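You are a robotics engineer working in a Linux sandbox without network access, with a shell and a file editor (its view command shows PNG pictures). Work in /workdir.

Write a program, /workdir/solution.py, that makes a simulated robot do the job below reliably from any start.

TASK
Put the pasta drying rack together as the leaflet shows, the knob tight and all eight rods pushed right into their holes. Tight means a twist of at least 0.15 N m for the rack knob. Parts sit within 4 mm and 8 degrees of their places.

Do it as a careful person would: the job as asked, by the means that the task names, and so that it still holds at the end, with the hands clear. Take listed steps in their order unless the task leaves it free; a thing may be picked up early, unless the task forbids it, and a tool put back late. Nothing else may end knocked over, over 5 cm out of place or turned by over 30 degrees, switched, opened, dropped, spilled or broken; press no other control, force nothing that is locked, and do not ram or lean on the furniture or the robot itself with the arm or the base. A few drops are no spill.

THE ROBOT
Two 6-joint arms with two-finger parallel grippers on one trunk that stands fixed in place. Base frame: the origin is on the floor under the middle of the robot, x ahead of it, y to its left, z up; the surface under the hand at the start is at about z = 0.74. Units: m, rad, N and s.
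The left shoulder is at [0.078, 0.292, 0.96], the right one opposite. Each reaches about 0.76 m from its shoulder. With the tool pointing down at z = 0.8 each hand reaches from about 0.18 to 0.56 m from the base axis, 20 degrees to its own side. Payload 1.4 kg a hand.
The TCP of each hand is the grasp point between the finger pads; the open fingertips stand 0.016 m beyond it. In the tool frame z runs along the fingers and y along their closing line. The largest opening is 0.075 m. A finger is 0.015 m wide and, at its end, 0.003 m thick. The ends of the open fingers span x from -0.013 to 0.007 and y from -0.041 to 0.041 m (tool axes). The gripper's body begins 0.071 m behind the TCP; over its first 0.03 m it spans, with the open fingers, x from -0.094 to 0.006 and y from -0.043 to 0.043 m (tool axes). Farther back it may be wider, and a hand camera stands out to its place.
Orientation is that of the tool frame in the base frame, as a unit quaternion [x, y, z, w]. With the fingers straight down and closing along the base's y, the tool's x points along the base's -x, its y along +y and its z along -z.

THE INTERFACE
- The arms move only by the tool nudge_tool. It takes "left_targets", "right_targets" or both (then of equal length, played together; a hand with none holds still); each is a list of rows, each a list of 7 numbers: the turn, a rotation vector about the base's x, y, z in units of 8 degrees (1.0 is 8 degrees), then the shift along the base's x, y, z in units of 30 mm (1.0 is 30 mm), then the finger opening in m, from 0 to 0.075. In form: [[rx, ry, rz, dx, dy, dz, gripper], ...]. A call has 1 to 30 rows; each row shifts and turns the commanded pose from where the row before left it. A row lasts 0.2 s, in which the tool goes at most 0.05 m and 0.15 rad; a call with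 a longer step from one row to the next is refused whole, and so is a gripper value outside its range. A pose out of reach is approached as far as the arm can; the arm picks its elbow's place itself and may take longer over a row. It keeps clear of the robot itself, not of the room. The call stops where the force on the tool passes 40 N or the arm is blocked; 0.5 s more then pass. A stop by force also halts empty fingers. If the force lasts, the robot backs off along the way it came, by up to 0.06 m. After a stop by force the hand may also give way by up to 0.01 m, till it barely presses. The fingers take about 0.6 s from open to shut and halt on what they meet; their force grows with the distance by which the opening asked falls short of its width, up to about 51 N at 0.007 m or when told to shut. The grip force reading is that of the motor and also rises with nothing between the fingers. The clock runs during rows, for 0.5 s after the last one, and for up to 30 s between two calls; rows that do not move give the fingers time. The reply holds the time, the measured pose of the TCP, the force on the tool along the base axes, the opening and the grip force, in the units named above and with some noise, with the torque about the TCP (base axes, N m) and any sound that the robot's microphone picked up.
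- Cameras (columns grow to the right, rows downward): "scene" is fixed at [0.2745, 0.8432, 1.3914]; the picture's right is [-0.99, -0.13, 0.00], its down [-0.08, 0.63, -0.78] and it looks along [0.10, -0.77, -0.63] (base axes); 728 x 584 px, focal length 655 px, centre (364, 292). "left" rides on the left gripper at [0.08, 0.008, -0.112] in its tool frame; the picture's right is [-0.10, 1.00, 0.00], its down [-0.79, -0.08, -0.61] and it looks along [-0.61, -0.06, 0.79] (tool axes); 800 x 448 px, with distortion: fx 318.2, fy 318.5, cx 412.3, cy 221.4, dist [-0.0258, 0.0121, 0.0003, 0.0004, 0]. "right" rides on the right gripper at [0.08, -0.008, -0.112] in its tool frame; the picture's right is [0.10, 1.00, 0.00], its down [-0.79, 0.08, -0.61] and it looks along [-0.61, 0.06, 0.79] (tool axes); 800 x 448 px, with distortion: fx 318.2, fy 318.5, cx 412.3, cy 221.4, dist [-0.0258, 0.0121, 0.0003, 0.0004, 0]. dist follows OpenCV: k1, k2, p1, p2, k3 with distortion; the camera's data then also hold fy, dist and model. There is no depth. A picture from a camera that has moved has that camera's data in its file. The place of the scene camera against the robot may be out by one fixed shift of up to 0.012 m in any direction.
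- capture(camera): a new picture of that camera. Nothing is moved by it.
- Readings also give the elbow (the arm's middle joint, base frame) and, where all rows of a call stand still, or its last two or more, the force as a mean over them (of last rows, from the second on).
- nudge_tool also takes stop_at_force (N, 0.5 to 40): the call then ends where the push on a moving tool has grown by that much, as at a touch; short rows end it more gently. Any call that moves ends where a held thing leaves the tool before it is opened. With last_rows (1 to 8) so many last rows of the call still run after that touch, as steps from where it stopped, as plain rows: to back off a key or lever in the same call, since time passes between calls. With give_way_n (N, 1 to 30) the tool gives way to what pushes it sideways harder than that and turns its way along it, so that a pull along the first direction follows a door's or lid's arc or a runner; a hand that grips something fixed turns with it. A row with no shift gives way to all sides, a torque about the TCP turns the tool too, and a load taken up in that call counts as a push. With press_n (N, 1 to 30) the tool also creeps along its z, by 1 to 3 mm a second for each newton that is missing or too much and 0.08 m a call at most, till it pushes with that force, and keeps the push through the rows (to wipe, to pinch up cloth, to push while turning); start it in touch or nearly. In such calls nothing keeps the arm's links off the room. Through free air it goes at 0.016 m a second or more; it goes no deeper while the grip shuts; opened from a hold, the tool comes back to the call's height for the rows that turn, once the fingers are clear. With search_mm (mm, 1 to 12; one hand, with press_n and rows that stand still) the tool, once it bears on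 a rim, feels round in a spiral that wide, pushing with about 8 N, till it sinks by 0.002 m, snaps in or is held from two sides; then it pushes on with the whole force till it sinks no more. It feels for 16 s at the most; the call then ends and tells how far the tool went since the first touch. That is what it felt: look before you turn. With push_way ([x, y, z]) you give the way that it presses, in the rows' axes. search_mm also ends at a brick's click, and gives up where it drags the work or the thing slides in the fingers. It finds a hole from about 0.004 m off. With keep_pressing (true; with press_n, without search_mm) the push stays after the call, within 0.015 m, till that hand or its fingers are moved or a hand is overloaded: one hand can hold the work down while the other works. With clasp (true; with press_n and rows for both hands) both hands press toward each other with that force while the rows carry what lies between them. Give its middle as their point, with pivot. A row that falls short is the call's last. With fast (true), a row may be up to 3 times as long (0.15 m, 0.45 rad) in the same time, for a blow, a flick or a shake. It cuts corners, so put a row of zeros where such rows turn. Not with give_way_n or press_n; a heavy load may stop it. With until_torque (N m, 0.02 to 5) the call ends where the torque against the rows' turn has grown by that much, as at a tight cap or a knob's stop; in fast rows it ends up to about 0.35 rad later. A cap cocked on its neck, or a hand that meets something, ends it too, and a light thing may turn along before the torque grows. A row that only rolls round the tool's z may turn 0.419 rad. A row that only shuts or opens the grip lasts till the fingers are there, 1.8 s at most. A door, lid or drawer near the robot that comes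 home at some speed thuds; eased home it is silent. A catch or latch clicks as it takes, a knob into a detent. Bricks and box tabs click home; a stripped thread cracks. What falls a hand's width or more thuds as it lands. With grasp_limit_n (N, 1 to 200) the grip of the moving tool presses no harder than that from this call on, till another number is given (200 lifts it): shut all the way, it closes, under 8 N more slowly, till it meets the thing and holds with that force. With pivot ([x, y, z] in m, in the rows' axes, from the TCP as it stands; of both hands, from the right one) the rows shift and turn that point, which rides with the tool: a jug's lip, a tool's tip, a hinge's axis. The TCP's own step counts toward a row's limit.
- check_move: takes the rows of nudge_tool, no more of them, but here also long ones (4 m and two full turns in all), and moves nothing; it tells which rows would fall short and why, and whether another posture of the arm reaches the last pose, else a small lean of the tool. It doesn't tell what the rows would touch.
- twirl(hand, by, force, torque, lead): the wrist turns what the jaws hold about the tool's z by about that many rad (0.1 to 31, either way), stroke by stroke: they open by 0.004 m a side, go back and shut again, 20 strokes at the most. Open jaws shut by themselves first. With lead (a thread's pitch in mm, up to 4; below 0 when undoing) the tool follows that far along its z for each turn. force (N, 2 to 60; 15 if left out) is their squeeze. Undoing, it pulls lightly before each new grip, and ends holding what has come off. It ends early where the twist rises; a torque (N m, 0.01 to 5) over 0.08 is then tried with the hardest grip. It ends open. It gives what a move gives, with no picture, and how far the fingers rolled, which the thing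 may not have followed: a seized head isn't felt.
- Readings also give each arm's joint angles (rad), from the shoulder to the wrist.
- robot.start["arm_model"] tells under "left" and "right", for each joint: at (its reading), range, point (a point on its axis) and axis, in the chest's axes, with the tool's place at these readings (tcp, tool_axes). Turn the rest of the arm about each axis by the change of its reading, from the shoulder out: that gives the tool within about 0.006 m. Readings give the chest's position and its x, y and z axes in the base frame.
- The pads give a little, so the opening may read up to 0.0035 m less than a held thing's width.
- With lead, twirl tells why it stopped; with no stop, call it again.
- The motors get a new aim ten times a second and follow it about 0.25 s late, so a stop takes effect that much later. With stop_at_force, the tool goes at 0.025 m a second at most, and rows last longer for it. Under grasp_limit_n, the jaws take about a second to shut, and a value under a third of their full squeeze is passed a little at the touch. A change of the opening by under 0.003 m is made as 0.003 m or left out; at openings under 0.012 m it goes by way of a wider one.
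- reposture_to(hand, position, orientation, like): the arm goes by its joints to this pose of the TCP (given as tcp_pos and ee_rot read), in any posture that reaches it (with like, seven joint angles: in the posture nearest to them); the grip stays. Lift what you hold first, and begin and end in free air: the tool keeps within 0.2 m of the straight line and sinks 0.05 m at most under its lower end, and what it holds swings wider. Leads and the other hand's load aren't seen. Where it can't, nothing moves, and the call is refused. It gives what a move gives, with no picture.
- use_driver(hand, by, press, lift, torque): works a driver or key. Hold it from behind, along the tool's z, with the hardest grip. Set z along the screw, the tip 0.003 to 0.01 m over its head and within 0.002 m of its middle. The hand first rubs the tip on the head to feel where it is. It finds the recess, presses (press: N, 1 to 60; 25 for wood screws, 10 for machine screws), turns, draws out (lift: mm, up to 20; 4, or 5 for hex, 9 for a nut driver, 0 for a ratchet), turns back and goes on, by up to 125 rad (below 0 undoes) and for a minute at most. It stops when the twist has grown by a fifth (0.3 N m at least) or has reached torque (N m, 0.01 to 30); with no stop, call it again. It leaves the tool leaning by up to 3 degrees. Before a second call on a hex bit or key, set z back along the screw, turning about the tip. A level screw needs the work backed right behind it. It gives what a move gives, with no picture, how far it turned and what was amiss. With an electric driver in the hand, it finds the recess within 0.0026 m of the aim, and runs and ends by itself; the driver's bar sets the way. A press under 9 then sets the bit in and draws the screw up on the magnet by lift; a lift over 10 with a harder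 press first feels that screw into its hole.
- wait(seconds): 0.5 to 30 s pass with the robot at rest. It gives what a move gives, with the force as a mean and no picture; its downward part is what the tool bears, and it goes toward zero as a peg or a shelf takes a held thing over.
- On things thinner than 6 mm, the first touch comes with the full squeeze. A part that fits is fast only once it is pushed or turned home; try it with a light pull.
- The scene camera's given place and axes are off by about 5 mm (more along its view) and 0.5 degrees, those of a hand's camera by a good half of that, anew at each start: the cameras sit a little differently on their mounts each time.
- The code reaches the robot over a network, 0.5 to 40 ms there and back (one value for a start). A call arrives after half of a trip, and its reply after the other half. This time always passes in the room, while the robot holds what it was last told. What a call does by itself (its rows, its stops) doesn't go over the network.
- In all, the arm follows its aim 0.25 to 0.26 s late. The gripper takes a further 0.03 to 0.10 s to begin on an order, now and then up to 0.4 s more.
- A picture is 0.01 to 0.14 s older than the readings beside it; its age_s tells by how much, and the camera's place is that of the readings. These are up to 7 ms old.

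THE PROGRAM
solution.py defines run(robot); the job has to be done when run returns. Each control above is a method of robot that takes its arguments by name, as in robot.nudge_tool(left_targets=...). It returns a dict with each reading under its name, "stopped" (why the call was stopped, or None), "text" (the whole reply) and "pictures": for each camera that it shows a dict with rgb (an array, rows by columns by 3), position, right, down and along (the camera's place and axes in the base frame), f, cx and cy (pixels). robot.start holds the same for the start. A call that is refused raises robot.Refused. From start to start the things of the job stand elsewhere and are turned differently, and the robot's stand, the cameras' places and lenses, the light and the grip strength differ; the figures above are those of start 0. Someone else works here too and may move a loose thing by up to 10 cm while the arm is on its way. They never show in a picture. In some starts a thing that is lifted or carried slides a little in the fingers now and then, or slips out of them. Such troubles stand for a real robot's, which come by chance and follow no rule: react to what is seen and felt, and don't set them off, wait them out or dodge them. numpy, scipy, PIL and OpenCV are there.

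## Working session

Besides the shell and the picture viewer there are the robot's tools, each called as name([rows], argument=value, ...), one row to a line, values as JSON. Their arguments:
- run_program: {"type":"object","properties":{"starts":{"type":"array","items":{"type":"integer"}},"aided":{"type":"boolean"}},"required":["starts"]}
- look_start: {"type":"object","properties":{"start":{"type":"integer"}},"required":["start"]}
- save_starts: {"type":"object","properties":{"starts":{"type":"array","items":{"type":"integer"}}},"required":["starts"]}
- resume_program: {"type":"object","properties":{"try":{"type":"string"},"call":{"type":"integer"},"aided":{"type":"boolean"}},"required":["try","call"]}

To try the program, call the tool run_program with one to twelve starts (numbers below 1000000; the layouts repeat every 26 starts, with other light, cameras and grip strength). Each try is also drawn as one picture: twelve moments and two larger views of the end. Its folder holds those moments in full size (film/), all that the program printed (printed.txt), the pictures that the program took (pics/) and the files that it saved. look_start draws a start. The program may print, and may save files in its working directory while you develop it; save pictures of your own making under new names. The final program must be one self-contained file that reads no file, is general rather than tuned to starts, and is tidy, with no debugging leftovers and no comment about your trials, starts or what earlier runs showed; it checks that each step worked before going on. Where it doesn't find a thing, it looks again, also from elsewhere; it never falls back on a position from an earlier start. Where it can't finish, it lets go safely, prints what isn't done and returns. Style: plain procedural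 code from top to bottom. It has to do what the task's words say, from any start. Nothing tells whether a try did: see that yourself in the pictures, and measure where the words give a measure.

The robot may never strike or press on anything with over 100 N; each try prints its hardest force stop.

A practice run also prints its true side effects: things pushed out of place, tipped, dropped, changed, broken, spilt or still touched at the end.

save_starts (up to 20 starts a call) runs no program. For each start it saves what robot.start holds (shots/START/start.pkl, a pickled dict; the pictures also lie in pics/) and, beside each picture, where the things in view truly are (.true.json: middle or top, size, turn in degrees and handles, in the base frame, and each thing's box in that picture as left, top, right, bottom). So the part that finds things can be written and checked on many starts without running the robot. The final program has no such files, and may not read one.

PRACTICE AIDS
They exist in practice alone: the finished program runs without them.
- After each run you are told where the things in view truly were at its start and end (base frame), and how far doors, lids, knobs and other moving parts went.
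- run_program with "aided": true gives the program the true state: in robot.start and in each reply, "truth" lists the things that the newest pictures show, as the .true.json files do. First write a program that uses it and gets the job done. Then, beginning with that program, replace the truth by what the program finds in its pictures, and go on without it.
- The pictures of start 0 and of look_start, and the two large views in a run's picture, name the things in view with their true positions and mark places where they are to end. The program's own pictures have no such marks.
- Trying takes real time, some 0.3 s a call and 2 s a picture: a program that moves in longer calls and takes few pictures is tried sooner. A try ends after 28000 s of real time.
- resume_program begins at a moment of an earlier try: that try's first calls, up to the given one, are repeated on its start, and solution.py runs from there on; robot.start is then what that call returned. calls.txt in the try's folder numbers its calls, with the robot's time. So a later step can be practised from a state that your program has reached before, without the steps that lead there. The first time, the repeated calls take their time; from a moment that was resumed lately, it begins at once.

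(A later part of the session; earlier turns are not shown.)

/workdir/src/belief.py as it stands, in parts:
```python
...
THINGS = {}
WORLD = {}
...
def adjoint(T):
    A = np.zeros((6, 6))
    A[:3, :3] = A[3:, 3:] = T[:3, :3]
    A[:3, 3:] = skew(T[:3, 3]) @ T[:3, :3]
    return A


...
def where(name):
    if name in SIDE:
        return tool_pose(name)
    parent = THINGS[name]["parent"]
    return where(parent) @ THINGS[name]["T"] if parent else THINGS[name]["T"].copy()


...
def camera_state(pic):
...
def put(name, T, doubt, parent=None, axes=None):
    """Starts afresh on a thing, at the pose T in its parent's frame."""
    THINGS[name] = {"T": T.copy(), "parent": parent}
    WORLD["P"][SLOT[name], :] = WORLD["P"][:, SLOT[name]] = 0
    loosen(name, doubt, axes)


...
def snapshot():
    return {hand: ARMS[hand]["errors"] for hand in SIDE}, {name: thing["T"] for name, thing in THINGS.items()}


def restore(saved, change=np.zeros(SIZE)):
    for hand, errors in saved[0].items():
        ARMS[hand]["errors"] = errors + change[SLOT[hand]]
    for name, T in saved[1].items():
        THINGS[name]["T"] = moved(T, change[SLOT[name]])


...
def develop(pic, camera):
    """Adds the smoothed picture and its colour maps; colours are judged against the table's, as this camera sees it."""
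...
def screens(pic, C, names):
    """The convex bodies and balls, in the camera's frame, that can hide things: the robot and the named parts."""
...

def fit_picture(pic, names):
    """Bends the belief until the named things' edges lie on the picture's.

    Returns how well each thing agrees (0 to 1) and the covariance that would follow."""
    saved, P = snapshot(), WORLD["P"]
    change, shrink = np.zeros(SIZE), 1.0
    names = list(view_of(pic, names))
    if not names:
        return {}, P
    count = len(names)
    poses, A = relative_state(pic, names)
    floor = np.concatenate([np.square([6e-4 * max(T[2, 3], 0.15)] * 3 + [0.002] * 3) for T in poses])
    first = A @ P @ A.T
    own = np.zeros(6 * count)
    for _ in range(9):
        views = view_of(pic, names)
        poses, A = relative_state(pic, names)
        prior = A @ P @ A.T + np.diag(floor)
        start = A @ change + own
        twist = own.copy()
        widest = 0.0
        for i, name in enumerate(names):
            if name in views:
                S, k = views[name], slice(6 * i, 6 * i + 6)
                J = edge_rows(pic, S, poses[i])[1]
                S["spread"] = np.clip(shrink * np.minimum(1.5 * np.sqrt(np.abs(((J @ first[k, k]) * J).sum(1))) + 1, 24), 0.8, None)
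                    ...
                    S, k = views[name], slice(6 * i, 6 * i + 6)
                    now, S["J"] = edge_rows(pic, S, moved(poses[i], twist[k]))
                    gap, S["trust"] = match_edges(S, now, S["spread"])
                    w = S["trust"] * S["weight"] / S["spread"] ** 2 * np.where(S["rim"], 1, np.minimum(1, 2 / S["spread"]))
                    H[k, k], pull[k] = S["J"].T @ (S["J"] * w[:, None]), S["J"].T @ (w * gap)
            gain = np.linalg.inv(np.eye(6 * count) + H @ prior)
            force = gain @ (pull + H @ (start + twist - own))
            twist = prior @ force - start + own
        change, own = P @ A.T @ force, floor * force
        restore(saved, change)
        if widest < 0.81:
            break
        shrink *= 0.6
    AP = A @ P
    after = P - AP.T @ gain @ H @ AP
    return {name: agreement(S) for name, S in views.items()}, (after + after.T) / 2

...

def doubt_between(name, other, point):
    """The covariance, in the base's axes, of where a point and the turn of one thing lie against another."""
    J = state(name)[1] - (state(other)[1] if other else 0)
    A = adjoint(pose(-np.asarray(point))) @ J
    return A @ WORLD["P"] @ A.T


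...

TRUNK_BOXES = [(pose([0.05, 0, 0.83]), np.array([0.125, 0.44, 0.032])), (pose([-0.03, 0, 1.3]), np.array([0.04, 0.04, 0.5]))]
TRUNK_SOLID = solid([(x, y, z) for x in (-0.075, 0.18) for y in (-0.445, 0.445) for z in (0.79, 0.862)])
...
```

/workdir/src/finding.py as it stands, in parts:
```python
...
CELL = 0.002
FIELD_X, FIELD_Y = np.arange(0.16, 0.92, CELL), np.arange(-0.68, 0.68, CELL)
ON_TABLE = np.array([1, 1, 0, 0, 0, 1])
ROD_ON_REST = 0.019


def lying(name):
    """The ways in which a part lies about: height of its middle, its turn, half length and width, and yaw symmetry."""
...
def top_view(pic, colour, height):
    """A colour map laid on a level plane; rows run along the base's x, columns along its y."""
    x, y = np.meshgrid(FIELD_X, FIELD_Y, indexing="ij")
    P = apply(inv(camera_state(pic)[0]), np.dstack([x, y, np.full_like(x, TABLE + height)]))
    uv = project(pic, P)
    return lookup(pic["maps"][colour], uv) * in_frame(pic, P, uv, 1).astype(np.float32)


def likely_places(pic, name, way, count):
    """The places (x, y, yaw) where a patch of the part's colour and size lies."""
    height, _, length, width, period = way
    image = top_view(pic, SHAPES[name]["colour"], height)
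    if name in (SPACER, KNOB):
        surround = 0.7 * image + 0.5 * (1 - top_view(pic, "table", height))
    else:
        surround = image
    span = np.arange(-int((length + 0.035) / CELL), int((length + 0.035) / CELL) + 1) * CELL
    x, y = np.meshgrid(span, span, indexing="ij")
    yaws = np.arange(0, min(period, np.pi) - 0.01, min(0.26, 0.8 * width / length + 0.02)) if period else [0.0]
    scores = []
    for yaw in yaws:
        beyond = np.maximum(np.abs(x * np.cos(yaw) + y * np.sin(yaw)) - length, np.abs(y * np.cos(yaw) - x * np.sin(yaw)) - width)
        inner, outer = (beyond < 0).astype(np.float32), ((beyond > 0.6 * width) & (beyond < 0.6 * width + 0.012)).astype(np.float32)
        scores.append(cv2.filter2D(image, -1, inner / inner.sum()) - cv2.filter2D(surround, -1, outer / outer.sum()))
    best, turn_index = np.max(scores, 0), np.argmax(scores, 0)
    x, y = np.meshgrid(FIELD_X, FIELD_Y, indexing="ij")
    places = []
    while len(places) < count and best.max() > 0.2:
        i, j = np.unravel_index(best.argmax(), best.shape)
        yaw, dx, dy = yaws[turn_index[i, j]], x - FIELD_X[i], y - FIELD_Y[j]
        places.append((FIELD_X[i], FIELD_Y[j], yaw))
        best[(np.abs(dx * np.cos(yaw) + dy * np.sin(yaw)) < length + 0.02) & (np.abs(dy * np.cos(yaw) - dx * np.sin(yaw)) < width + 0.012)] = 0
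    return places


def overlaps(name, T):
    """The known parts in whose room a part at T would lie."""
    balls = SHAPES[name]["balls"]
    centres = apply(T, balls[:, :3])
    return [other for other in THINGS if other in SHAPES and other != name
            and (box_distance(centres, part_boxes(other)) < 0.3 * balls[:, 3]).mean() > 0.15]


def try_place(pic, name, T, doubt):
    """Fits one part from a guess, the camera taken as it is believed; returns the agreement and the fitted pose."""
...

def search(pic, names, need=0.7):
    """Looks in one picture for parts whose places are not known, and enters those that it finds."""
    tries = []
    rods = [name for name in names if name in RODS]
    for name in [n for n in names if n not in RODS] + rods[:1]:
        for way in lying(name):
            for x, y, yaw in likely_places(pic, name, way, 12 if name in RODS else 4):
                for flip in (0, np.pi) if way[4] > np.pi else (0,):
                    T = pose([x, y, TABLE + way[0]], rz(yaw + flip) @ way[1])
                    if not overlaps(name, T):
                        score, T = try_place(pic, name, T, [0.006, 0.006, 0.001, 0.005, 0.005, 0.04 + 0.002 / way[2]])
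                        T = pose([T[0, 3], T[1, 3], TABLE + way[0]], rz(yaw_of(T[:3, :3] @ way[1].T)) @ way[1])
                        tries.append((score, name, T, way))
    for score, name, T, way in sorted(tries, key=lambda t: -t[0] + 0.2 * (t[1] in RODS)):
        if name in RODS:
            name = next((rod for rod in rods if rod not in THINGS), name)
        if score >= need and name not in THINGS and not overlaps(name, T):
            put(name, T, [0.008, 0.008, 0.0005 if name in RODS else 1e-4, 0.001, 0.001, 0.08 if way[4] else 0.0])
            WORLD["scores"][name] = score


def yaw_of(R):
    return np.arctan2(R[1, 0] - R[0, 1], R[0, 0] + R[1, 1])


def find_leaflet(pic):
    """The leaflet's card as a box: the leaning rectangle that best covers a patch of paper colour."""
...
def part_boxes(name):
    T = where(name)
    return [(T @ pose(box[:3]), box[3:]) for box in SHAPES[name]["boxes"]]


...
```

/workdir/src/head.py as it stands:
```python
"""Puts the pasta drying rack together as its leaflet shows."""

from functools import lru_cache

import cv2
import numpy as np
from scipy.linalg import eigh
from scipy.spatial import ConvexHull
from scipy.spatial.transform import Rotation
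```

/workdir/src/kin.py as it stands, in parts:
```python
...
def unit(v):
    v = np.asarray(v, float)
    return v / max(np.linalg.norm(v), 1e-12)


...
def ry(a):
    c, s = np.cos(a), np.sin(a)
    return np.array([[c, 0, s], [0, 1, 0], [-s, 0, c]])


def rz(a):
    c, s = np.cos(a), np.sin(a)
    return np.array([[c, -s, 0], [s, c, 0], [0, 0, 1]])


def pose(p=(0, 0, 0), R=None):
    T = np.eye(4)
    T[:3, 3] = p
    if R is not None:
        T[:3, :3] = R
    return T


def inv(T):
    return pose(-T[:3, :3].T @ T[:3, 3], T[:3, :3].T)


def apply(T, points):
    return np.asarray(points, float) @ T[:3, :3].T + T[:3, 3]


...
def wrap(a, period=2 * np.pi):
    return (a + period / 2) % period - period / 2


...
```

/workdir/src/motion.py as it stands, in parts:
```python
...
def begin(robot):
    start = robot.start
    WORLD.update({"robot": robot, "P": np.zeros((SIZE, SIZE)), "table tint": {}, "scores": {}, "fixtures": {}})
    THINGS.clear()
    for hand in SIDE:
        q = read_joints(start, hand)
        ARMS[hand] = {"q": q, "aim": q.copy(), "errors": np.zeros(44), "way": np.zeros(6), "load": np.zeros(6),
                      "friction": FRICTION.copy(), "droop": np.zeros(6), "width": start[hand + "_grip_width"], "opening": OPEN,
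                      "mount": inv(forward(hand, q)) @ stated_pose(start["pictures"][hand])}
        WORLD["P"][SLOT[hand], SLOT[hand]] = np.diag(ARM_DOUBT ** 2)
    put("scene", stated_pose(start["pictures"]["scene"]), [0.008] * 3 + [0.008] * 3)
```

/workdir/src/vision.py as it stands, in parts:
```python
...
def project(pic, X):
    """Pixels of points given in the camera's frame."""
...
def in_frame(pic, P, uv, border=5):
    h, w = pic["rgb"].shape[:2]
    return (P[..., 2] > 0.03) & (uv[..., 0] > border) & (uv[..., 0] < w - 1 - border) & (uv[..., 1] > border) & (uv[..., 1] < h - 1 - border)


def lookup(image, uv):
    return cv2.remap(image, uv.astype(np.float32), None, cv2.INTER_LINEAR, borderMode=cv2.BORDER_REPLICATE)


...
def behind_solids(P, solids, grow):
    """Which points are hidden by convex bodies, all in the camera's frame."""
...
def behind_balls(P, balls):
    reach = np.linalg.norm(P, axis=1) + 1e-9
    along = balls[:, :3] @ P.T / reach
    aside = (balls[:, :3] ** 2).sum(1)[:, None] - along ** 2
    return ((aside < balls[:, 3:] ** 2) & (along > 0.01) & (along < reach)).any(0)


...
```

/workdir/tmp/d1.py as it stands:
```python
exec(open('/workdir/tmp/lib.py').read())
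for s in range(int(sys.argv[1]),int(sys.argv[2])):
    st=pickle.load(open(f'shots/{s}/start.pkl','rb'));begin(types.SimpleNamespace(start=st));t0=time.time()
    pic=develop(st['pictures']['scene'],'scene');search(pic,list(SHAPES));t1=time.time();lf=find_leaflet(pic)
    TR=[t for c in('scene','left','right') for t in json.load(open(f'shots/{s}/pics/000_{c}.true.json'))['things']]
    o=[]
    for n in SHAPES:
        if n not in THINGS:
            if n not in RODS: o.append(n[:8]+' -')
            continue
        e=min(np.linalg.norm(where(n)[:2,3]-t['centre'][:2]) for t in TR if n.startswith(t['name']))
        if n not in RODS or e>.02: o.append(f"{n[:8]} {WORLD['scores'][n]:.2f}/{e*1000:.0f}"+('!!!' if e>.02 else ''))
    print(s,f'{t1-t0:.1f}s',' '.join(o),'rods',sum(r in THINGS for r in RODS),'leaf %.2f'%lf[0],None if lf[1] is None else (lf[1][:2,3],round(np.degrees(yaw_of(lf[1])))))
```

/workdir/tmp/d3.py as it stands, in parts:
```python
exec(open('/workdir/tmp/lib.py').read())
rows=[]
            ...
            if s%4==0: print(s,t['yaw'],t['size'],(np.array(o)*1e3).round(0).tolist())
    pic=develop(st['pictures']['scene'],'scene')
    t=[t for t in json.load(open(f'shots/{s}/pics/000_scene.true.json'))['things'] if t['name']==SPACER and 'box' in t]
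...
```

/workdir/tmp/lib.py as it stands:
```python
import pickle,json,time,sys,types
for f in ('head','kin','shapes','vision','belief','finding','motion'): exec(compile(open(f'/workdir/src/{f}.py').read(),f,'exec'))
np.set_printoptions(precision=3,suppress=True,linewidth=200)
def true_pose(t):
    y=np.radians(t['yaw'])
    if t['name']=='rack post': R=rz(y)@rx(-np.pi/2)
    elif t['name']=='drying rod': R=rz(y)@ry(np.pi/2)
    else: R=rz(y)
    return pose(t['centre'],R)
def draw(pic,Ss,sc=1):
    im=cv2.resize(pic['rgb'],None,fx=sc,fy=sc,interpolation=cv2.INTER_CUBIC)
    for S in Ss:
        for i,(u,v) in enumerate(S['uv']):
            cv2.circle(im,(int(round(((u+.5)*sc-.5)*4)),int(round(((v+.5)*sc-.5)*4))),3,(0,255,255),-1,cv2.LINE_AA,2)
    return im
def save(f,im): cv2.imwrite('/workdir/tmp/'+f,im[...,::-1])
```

View /workdir/tmp/a.png

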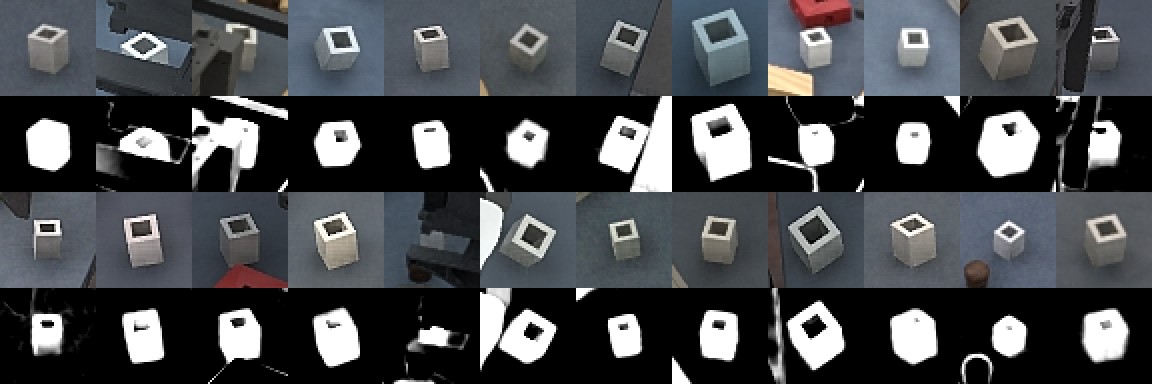

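```bash
cd /workdir && python3 - <<'EOF'
import re
p='src/belief.py'; s=open(p).read()
s=s.replace('''    floor = np.concatenate([np.square([6e-4 * max(T[2, 3], 0.15)] * 3 + [0.002] * 3) for T in poses])
''','''    floor = block_diag(*[picture_doubt(T) for T in poses])
''').replace("prior = A @ P @ A.T + np.diag(floor)","prior = A @ P @ A.T + floor").replace("change, own = P @ A.T @ force, floor * force","change, own = P @ A.T @ force, floor @ force")
s=s.replace('''def fit_picture(pic, names):''','''def picture_doubt(T):
    """What one picture cannot tell of a pose T in the camera's frame, however many edges it shows."""
    sight = T[:3, 3] @ T[:3, :3]
    return block_diag(np.eye(3) * (7e-4 * max(T[2, 3], 0.15)) ** 2 + np.outer(sight, sight) * 0.003 ** 2, np.eye(3) * 0.002 ** 2)


def fit_picture(pic, names):''')
s=s.replace('''def doubt_between(''','''def take_in(A, miss, doubt):
    """Updates the belief from a plain measurement: A times the filter's figures lies off by miss."""
    P = WORLD["P"]
    gain = np.linalg.solve(A @ P @ A.T + np.diag(np.square(doubt)), A @ P).T
    restore(snapshot(), gain @ miss)
    P = P - gain @ A @ P
    WORLD["P"] = (P + P.T) / 2


def aim_camera(pic, names):
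    """Turns a hand camera's believed pose until the named parts lie on patches of their colours."""
    C, J = camera_state(pic)
    A = adjoint(inv(C)) @ J
    spread, centre = A @ WORLD["P"] @ A.T, np.zeros(6)
    solids, balls = screens(pic, C, [])
    points = {}
    for name in names:
        P = apply(inv(C) @ where(name), SHAPES[name]["balls"][:, :3])
        P = P[in_frame(pic, P, project(pic, P), -30) & ~behind_solids(P, solids, 0.004) & ~behind_balls(P, balls)]
        if len(P):
            points[name] = P
    if len(points) < 2:
        return
    inverse, chance = np.linalg.inv(spread), np.random.default_rng(0)
    for blur, count in ((5, 4000), (3, 1500), (2, 1000), (1.5, 1000)):
        twists = chance.multivariate_normal(centre, spread, count)
        turns = Rotation.from_rotvec(twists[:, 3:]).as_matrix()
        soft = {colour: cv2.GaussianBlur(pic["maps"][colour], (0, 0), blur) for colour in {SHAPES[n]["colour"] for n in points}}
        merit = -0.03 * ((twists @ inverse) * twists).sum(1)
        for name, P in points.items():
            P = (P - twists[:, None, :3]) @ turns
            uv = project(pic, P)
            merit += np.where(in_frame(pic, P, uv, 0), lookup(soft[SHAPES[name]["colour"]], uv), 0.3).mean(1)
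        best = twists[np.argsort(-merit)[:30]]
        centre, spread = best[:8].mean(0), np.cov(best.T) + 0.05 * spread
    take_in(A[3:], centre[3:] + np.cross(unit(np.vstack(list(points.values())).mean(0)), centre[:3]) / 0.5, [0.012, 0.012, 0.03])


def doubt_between(''')
s=s.replace('''TRUNK_BOXES = [(pose([0.05, 0, 0.83]), np.array([0.125, 0.44, 0.032])), (pose([-0.03, 0, 1.3]), np.array([0.04, 0.04, 0.5]))]''',
'''TRUNK_BOXES = [(pose([0.05, 0, 0.83]), np.array([0.125, 0.44, 0.032])), (pose([-0.03, 0, 1.3]), np.array([0.04, 0.04, 0.5])),
               (pose([0.06, 0.3, 0.92]), np.array([0.05, 0.055, 0.08])), (pose([0.06, -0.3, 0.92]), np.array([0.05, 0.055, 0.08]))]''')
open(p,'w').write(s)
p='src/head.py'; s=open(p).read(); s=s.replace("import eigh","import block_diag, eigh").replace("from functools import lru_cache\n","from functools import lru_cache\nfrom itertools import product\n"); open(p,'w').write(s)

p='src/finding.py'; s=open(p).read()
a=s.index('def likely_places'); b=s.index('def overlaps')
s=s[:a]+'''def likely_places(pic, name, way, count, row=(0.0,)):
    """The places (x, y, yaw) where a patch of the part's colour and size lies, or a row of such patches side by side."""
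    height, _, length, width, period = way
    image = top_view(pic, SHAPES[name]["colour"], height)
    if name in (SPACER, KNOB):
        surround = 0.7 * image + 0.5 * (1 - top_view(pic, "table", height))
    else:
        surround = image
    cells = int((np.hypot(length, max(row)) + 0.035) / CELL)
    x, y = CELL * np.mgrid[-cells:cells + 1, -cells:cells + 1]
    yaws = np.arange(0, min(period, np.pi) - 0.01, min(0.26, 0.8 * width / length + 0.02)) if period else [0.0]
    scores = []
    for yaw in yaws:
        across = np.min([np.abs(y * np.cos(yaw) - x * np.sin(yaw) - offset) for offset in row], 0)
        beyond = np.maximum(np.abs(x * np.cos(yaw) + y * np.sin(yaw)) - length, across - width)
        inner, outer = (beyond < 0).astype(np.float32), ((beyond > 0.6 * width) & (beyond < 0.6 * width + 0.012)).astype(np.float32)
        scores.append(cv2.filter2D(image, -1, inner / inner.sum()) - cv2.filter2D(surround, -1, outer / outer.sum()))
    best, turn_index = np.max(scores, 0), np.argmax(scores, 0)
    x, y = np.meshgrid(FIELD_X, FIELD_Y, indexing="ij")
    places = []
    while len(places) < count and best.max() > 0.2:
        i, j = np.unravel_index(best.argmax(), best.shape)
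        yaw, dx, dy = yaws[turn_index[i, j]], x - FIELD_X[i], y - FIELD_Y[j]
        places.append((FIELD_X[i], FIELD_Y[j], yaw))
        best[(np.abs(dx * np.cos(yaw) + dy * np.sin(yaw)) < length + 0.02) & (np.abs(dy * np.cos(yaw) - dx * np.sin(yaw)) < width + 0.012)] = 0
    return places


'''+s[b:]
a=s.index('def search('); b=s.index('def yaw_of')
s=s[:a]+'''def try_lying(pic, name, way, x, y, yaw):
    """Fits a part that lies in the given way near a place; returns the agreement and the pose."""
    T = pose([x, y, TABLE + way[0]], rz(yaw) @ way[1])
    if overlaps(name, T):
        return 0.0, T
    score, T = try_place(pic, name, T, [0.006, 0.006, 0.001, 0.005, 0.005, 0.04 + 0.002 / way[2]])
    return score, pose([T[0, 3], T[1, 3], TABLE + way[0]], rz(yaw_of(T[:3, :3] @ way[1].T)) @ way[1])


def enter(name, T):
    put(name, T, [0.012, 0.012, 0.0005 if name in RODS else 1e-4, 0.001, 0.001, 0.0 if name == KNOB else 0.06])


def search(pic, names, need=0.72):
    """Looks in one picture for parts whose places are not known, and enters those that it finds."""
    tries = []
    for name in names:
        for way in lying(name):
            for x, y, yaw in likely_places(pic, name, way, 10 if name in RODS else 4):
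                for extra in {POST: (0, np.pi), SPACER: (0, np.pi / 6, np.pi / 3)}.get(name, (0,)):
                    tries.append((*try_lying(pic, name, way, x, y, yaw + extra), name))
    for score, T, name in sorted(tries, key=lambda t: -t[0]):
        if score >= need and name not in THINGS and not overlaps(name, T):
            enter(name, T)
            WORLD["scores"][name] = score


def search_rests(pic):
    """Looks for rests with their four rods, and enters those that it finds."""
    way = lying(RODS[0])[0]
    found = []
    for x, y, yaw in likely_places(pic, RODS[0], way, 4, ROD_ROW):
        rest = pose([x, y, TABLE + 0.008], rz(yaw))
        if all(np.linalg.norm(T[:2, 3] - [x, y]) > 0.12 for T in WORLD["rests"]):
            fits = [try_lying(pic, RODS[0], way, *apply(rest, [0, offset, 0])[:2], yaw) for offset in ROD_ROW]
            good = [(T, offset) for (score, T), offset in zip(fits, ROD_ROW) if score > 0.7]
            if len(good) == 4:
                R = rz(yaw + np.mean([wrap(np.arctan2(T[1, 2], T[0, 2]) - yaw, np.pi) for T, _ in good]))
                middle = np.mean([T[:3, 3] - offset * R[:, 1] for T, offset in good], 0)
                found.append((sum(score for score, _ in fits), pose([*middle[:2], TABLE], R)))
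    for _, rest in sorted(found, key=lambda f: -f[0]):
        if len(WORLD["rests"]) < 2 and all(np.linalg.norm(T[:2, 3] - rest[:2, 3]) > 0.12 for T in WORLD["rests"]):
            for rod, offset in zip(RODS[4 * len(WORLD["rests"]):], ROD_ROW):
                enter(rod, rest @ pose([0, offset, way[0]], way[1]))
            WORLD["rests"].append(rest)


'''+s[b:]
s=s.replace("ROD_ON_REST = 0.019\n","ROD_ON_REST, ROD_ROW = 0.019, (-0.0635, -0.0212, 0.0212, 0.0635)\n")
open(p,'w').write(s)
p='src/motion.py'; s=open(p).read(); s=s.replace('"fixtures": {}','"rests": []'); open(p,'w').write(s)
s=open('tmp/d1.py').read().replace("search(pic,list(SHAPES))","search(pic,[n for n in SHAPES if n not in RODS]);search_rests(pic)").replace("{WORLD['scores'][n]:.2f}","{WORLD['scores'].get(n,0):.2f}").replace("e>.02","e>.045").replace("n[:8]","n[:3]")
open('tmp/d1.py','w').write(s)
EOF
(OMP_NUM_THREADS=1 python3 tmp/d1.py 0 13 > tmp/o1 &  OMP_NUM_THREADS=1 python3 tmp/d1.py 13 26 > tmp/o2; wait); cat tmp/o1 tmp/o2 | cut -c1-130
```

```text
0 7.7s low 0.87/15 upp 0.94/13 rac 0.81/15 red 0.92/18 whi 0.87/17 gre 0.95/14 rac 0.96/18 rods 8 leaf 0.81 (array([ 0.796, -0.045
1 6.5s low - upp 0.95/14 rac 0.96/14 red 0.83/16 whi - gre - rac 0.96/15 rods 4 leaf 0.81 (array([0.838, 0.016]), 3)
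2 6.8s low 0.90/20 upp 0.91/18 rac 0.82/17 red 0.90/28 whi - gre 0.77/24 rac 0.96/31 rods 4 leaf 0.83 (array([ 0.828, -0.016]), -3
3 6.8s low - upp 0.98/9 rac - red 0.94/10 whi 0.98/11 gre 0.93/11 rac 0.93/11 rods 4 leaf 0.79 (array([0.888, 0.036]), 3)
4 7.9s low 0.97/15 upp 0.96/14 rac 0.94/11 red 0.77/18 whi 0.90/18 gre 0.98/16 rac 0.96/17 rods 4 leaf 0.87 (array([ 0.898, -0.126
5 7.0s low 0.90/14 upp 0.98/15 rac 0.95/18 red 0.90/16 whi 0.94/14 gre 0.91/13 rac 0.84/12 rods 4 leaf 0.92 (array([0.874, 0.021])
6 7.9s low 0.92/3 upp 0.96/6 rac 0.96/3 red 0.93/8 whi 0.96/8 gre 0.94/5 rac 0.95/7 rods 4 leaf 0.84 (array([0.878, 0.08 ]), 0)
7 5.7s low 0.95/19 upp - rac - red 0.92/18 whi 0.96/20 gre 0.96/17 rac 0.94/16 rods 4 leaf 0.82 (array([0.848, 0.084]), -3)
8 5.8s low 0.95/14 upp 0.95/15 rac 0.94/14 red 0.88/19 whi 0.97/15 gre 0.91/18 rac 0.95/22 rods 4 leaf 0.82 (array([ 0.898, -0.042
9 5.4s low 0.78/10 upp 0.92/13 rac 0.76/12 red 0.94/9 whi 0.93/8 gre 0.92/8 rac 0.92/8 rods 4 leaf 0.91 (array([ 0.908, -0.068]), 
10 6.6s low 0.97/5 upp 0.98/4 rac 0.95/4 red 0.95/5 whi 0.98/5 gre 0.93/6 rac 0.95/5 rods 8 leaf 0.88 (array([0.896, 0.125]), -12)
11 7.0s low 0.94/30 upp 0.95/27 rac 0.93/26 red 0.89/30 whi 0.88/33 gre 0.96/29 rac 0.96/35 rods 4 leaf 0.84 (array([ 0.808, -0.07
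12 5.8s low 0.98/15 upp 0.96/14 rac 0.96/14 red 0.94/16 whi 0.94/18 gre - rac 0.95/18 rods 4 leaf 0.81 (array([ 0.868, -0.08 ]), 0
13 8.1s low 0.96/14 upp 0.94/12 rac 0.95/14 red 0.95/12 whi 0.98/16 gre 0.94/15 rac 0.95/16 rods 8 leaf 0.83 (array([0.938, 0.2  ]
14 6.4s low 0.90/39 upp 0.90/34 rac 0.79/30 red 0.95/39 whi 0.97/42 gre 0.95/32 rac 0.95/48!!! rods 4 leaf 0.71 (array([0.848, 0.1
15 6.0s low 0.95/9 upp 0.94/9 rac 0.96/7 red 0.96/11 whi 0.97/10 gre 0.84/10 rac 0.95/12 rods 4 leaf 0.83 (array([0.898, 0.02 ]), 
16 7.6s low 0.95/15 upp 0.97/16 rac 0.93/14 red 0.93/20 whi - gre 0.95/22 rac - rods 4 leaf 0.83 (array([0.868, 0.048]), -6)
17 7.4s low 0.97/189!!! upp 0.98/186!!! rac 0.92/15 red - whi 0.97/11 gre 0.97/14 rac - rods 8 leaf 0.81 (array([ 0.808, -0.088]),
18 7.6s low - upp - rac 0.92/6 red 0.92/5 whi 0.97/6 gre - rac 0.94/6 rods 4 leaf 0.68 (array([ 0.808, -0.09 ]), 0)
19 8.2s low 0.87/14 upp - rac 0.95/12 red 0.91/16 whi 0.95/15 gre 0.93/18 rac 0.95/14 rods 8 leaf 0.86 (array([0.898, 0.028]), -6)
20 7.7s low 0.94/16 upp 0.93/18 rac - red 0.93/17 whi 0.96/16 gre 0.94/15 rac 0.95/14 rods 4 leaf 0.82 (array([0.908, 0.   ]), 0)
21 7.0s low - upp 0.94/23 rac 0.93/21 red - whi 0.98/25 gre 0.93/27 rac - rods 4 leaf 0.80 (array([0.898, 0.036]), 3)
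22 5.4s low 0.91/24 upp 0.91/26 rac - red 0.93/26 whi 0.96/28 gre 0.97/27 rac 0.94/28 rods 8 leaf 0.64 (array([ 0.757, -0.031]), 9
23 5.5s low 0.88/20 upp 0.78/16 rac - red 0.90/18 whi 0.96/20 gre 0.92/17 rac 0.95/18 rods 4 leaf 0.90 (array([ 0.868, -0.064]), 3
24 5.4s low - upp - rac 0.96/14 red 0.91/16 whi - gre - rac 0.95/17 rods 4 leaf 0.51 (array([ 0.835, -0.016]), 27)
25 5.5s low - upp - rac 0.91/6 red 0.97/9 whi - gre - rac - rods 4 leaf 0.61 (array([0.818, 0.038]), -6)
```

```bash
cd /workdir && cat >> tmp/lib.py <<'EOF'
def load_truth(s):
    st=pickle.load(open(f'/workdir/shots/{s}/start.pkl','rb'));begin(types.SimpleNamespace(start=st))
    TR={}
    for c in('scene','left','right'):
        for t in json.load(open(f'/workdir/shots/{s}/pics/000_{c}.true.json'))['things']: TR[(t['name'],tuple(t['centre']))]=t
    for t in TR.values():
        if t['name'] in SHAPES: enter(t['name'],true_pose(t))
        if t['name']=='rod rest':
            rest=pose([*t['centre'][:2],TABLE],rz(np.radians(t['yaw'])))
            for rod,o in zip(RODS[4*len(WORLD['rests']):],ROD_ROW): enter(rod,rest@pose([0,o,ROD_ON_REST],ry(np.pi/2)))
            WORLD['rests'].append(rest)
    return st,TR
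EOF
cat > tmp/s1.py <<'EOF'
exec(open('/workdir/tmp/lib.py').read())
ims=[]
col={LOWER:(200,160,90),UPPER:(240,210,150),POST:(255,255,0),RED:(255,0,0),GREEN:(0,200,0),SPACER:(255,255,255),KNOB:(150,80,30)}
for s in range(26):
    st,TR=load_truth(s)
    im=np.full((200,320,3),60,np.uint8)
    px=lambda p:(np.column_stack([160-p[:,1]*270,200-(p[:,0]-0.08)*270])*16).astype(np.int32)
    def box(T,h,c):
        P=apply(T,np.array(list(product((-1,1),repeat=3)))*h); cv2.fillConvexPoly(im,cv2.convexHull(px(P)),c,cv2.LINE_AA,4)
    for T in WORLD['rests']: box(T,np.array([.06,.09,.01]),(90,60,40))
    for n in SHAPES:
        if n in THINGS:
            for T,h in part_boxes(n): box(T,h,col.get(n,(240,210,150)))
    pic=develop(st['pictures']['scene'],'scene'); lf=find_leaflet(pic)[1]
    box(lf,np.array([.05,.22,.15]),(170,170,170))
    for p in ([.42,0],[.06,.3],[.06,-.3]): cv2.circle(im,tuple(px(np.array([p]))[0]),40,(0,255,255),-1,cv2.LINE_AA,4)
    cv2.putText(im,str(s)+' '+str(len(THINGS)-1),(3,14),0,.5,(255,255,255)); im[:,-1]=0; im[-1]=0
    ims.append(im)
ims+=[ims[0]*0]*4
save('a.png',np.vstack([np.hstack(ims[i:i+5]) for i in range(0,30,5)]))
EOF
OMP_NUM_THREADS=1 python3 tmp/s1.py
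```

```text
(no output)
```

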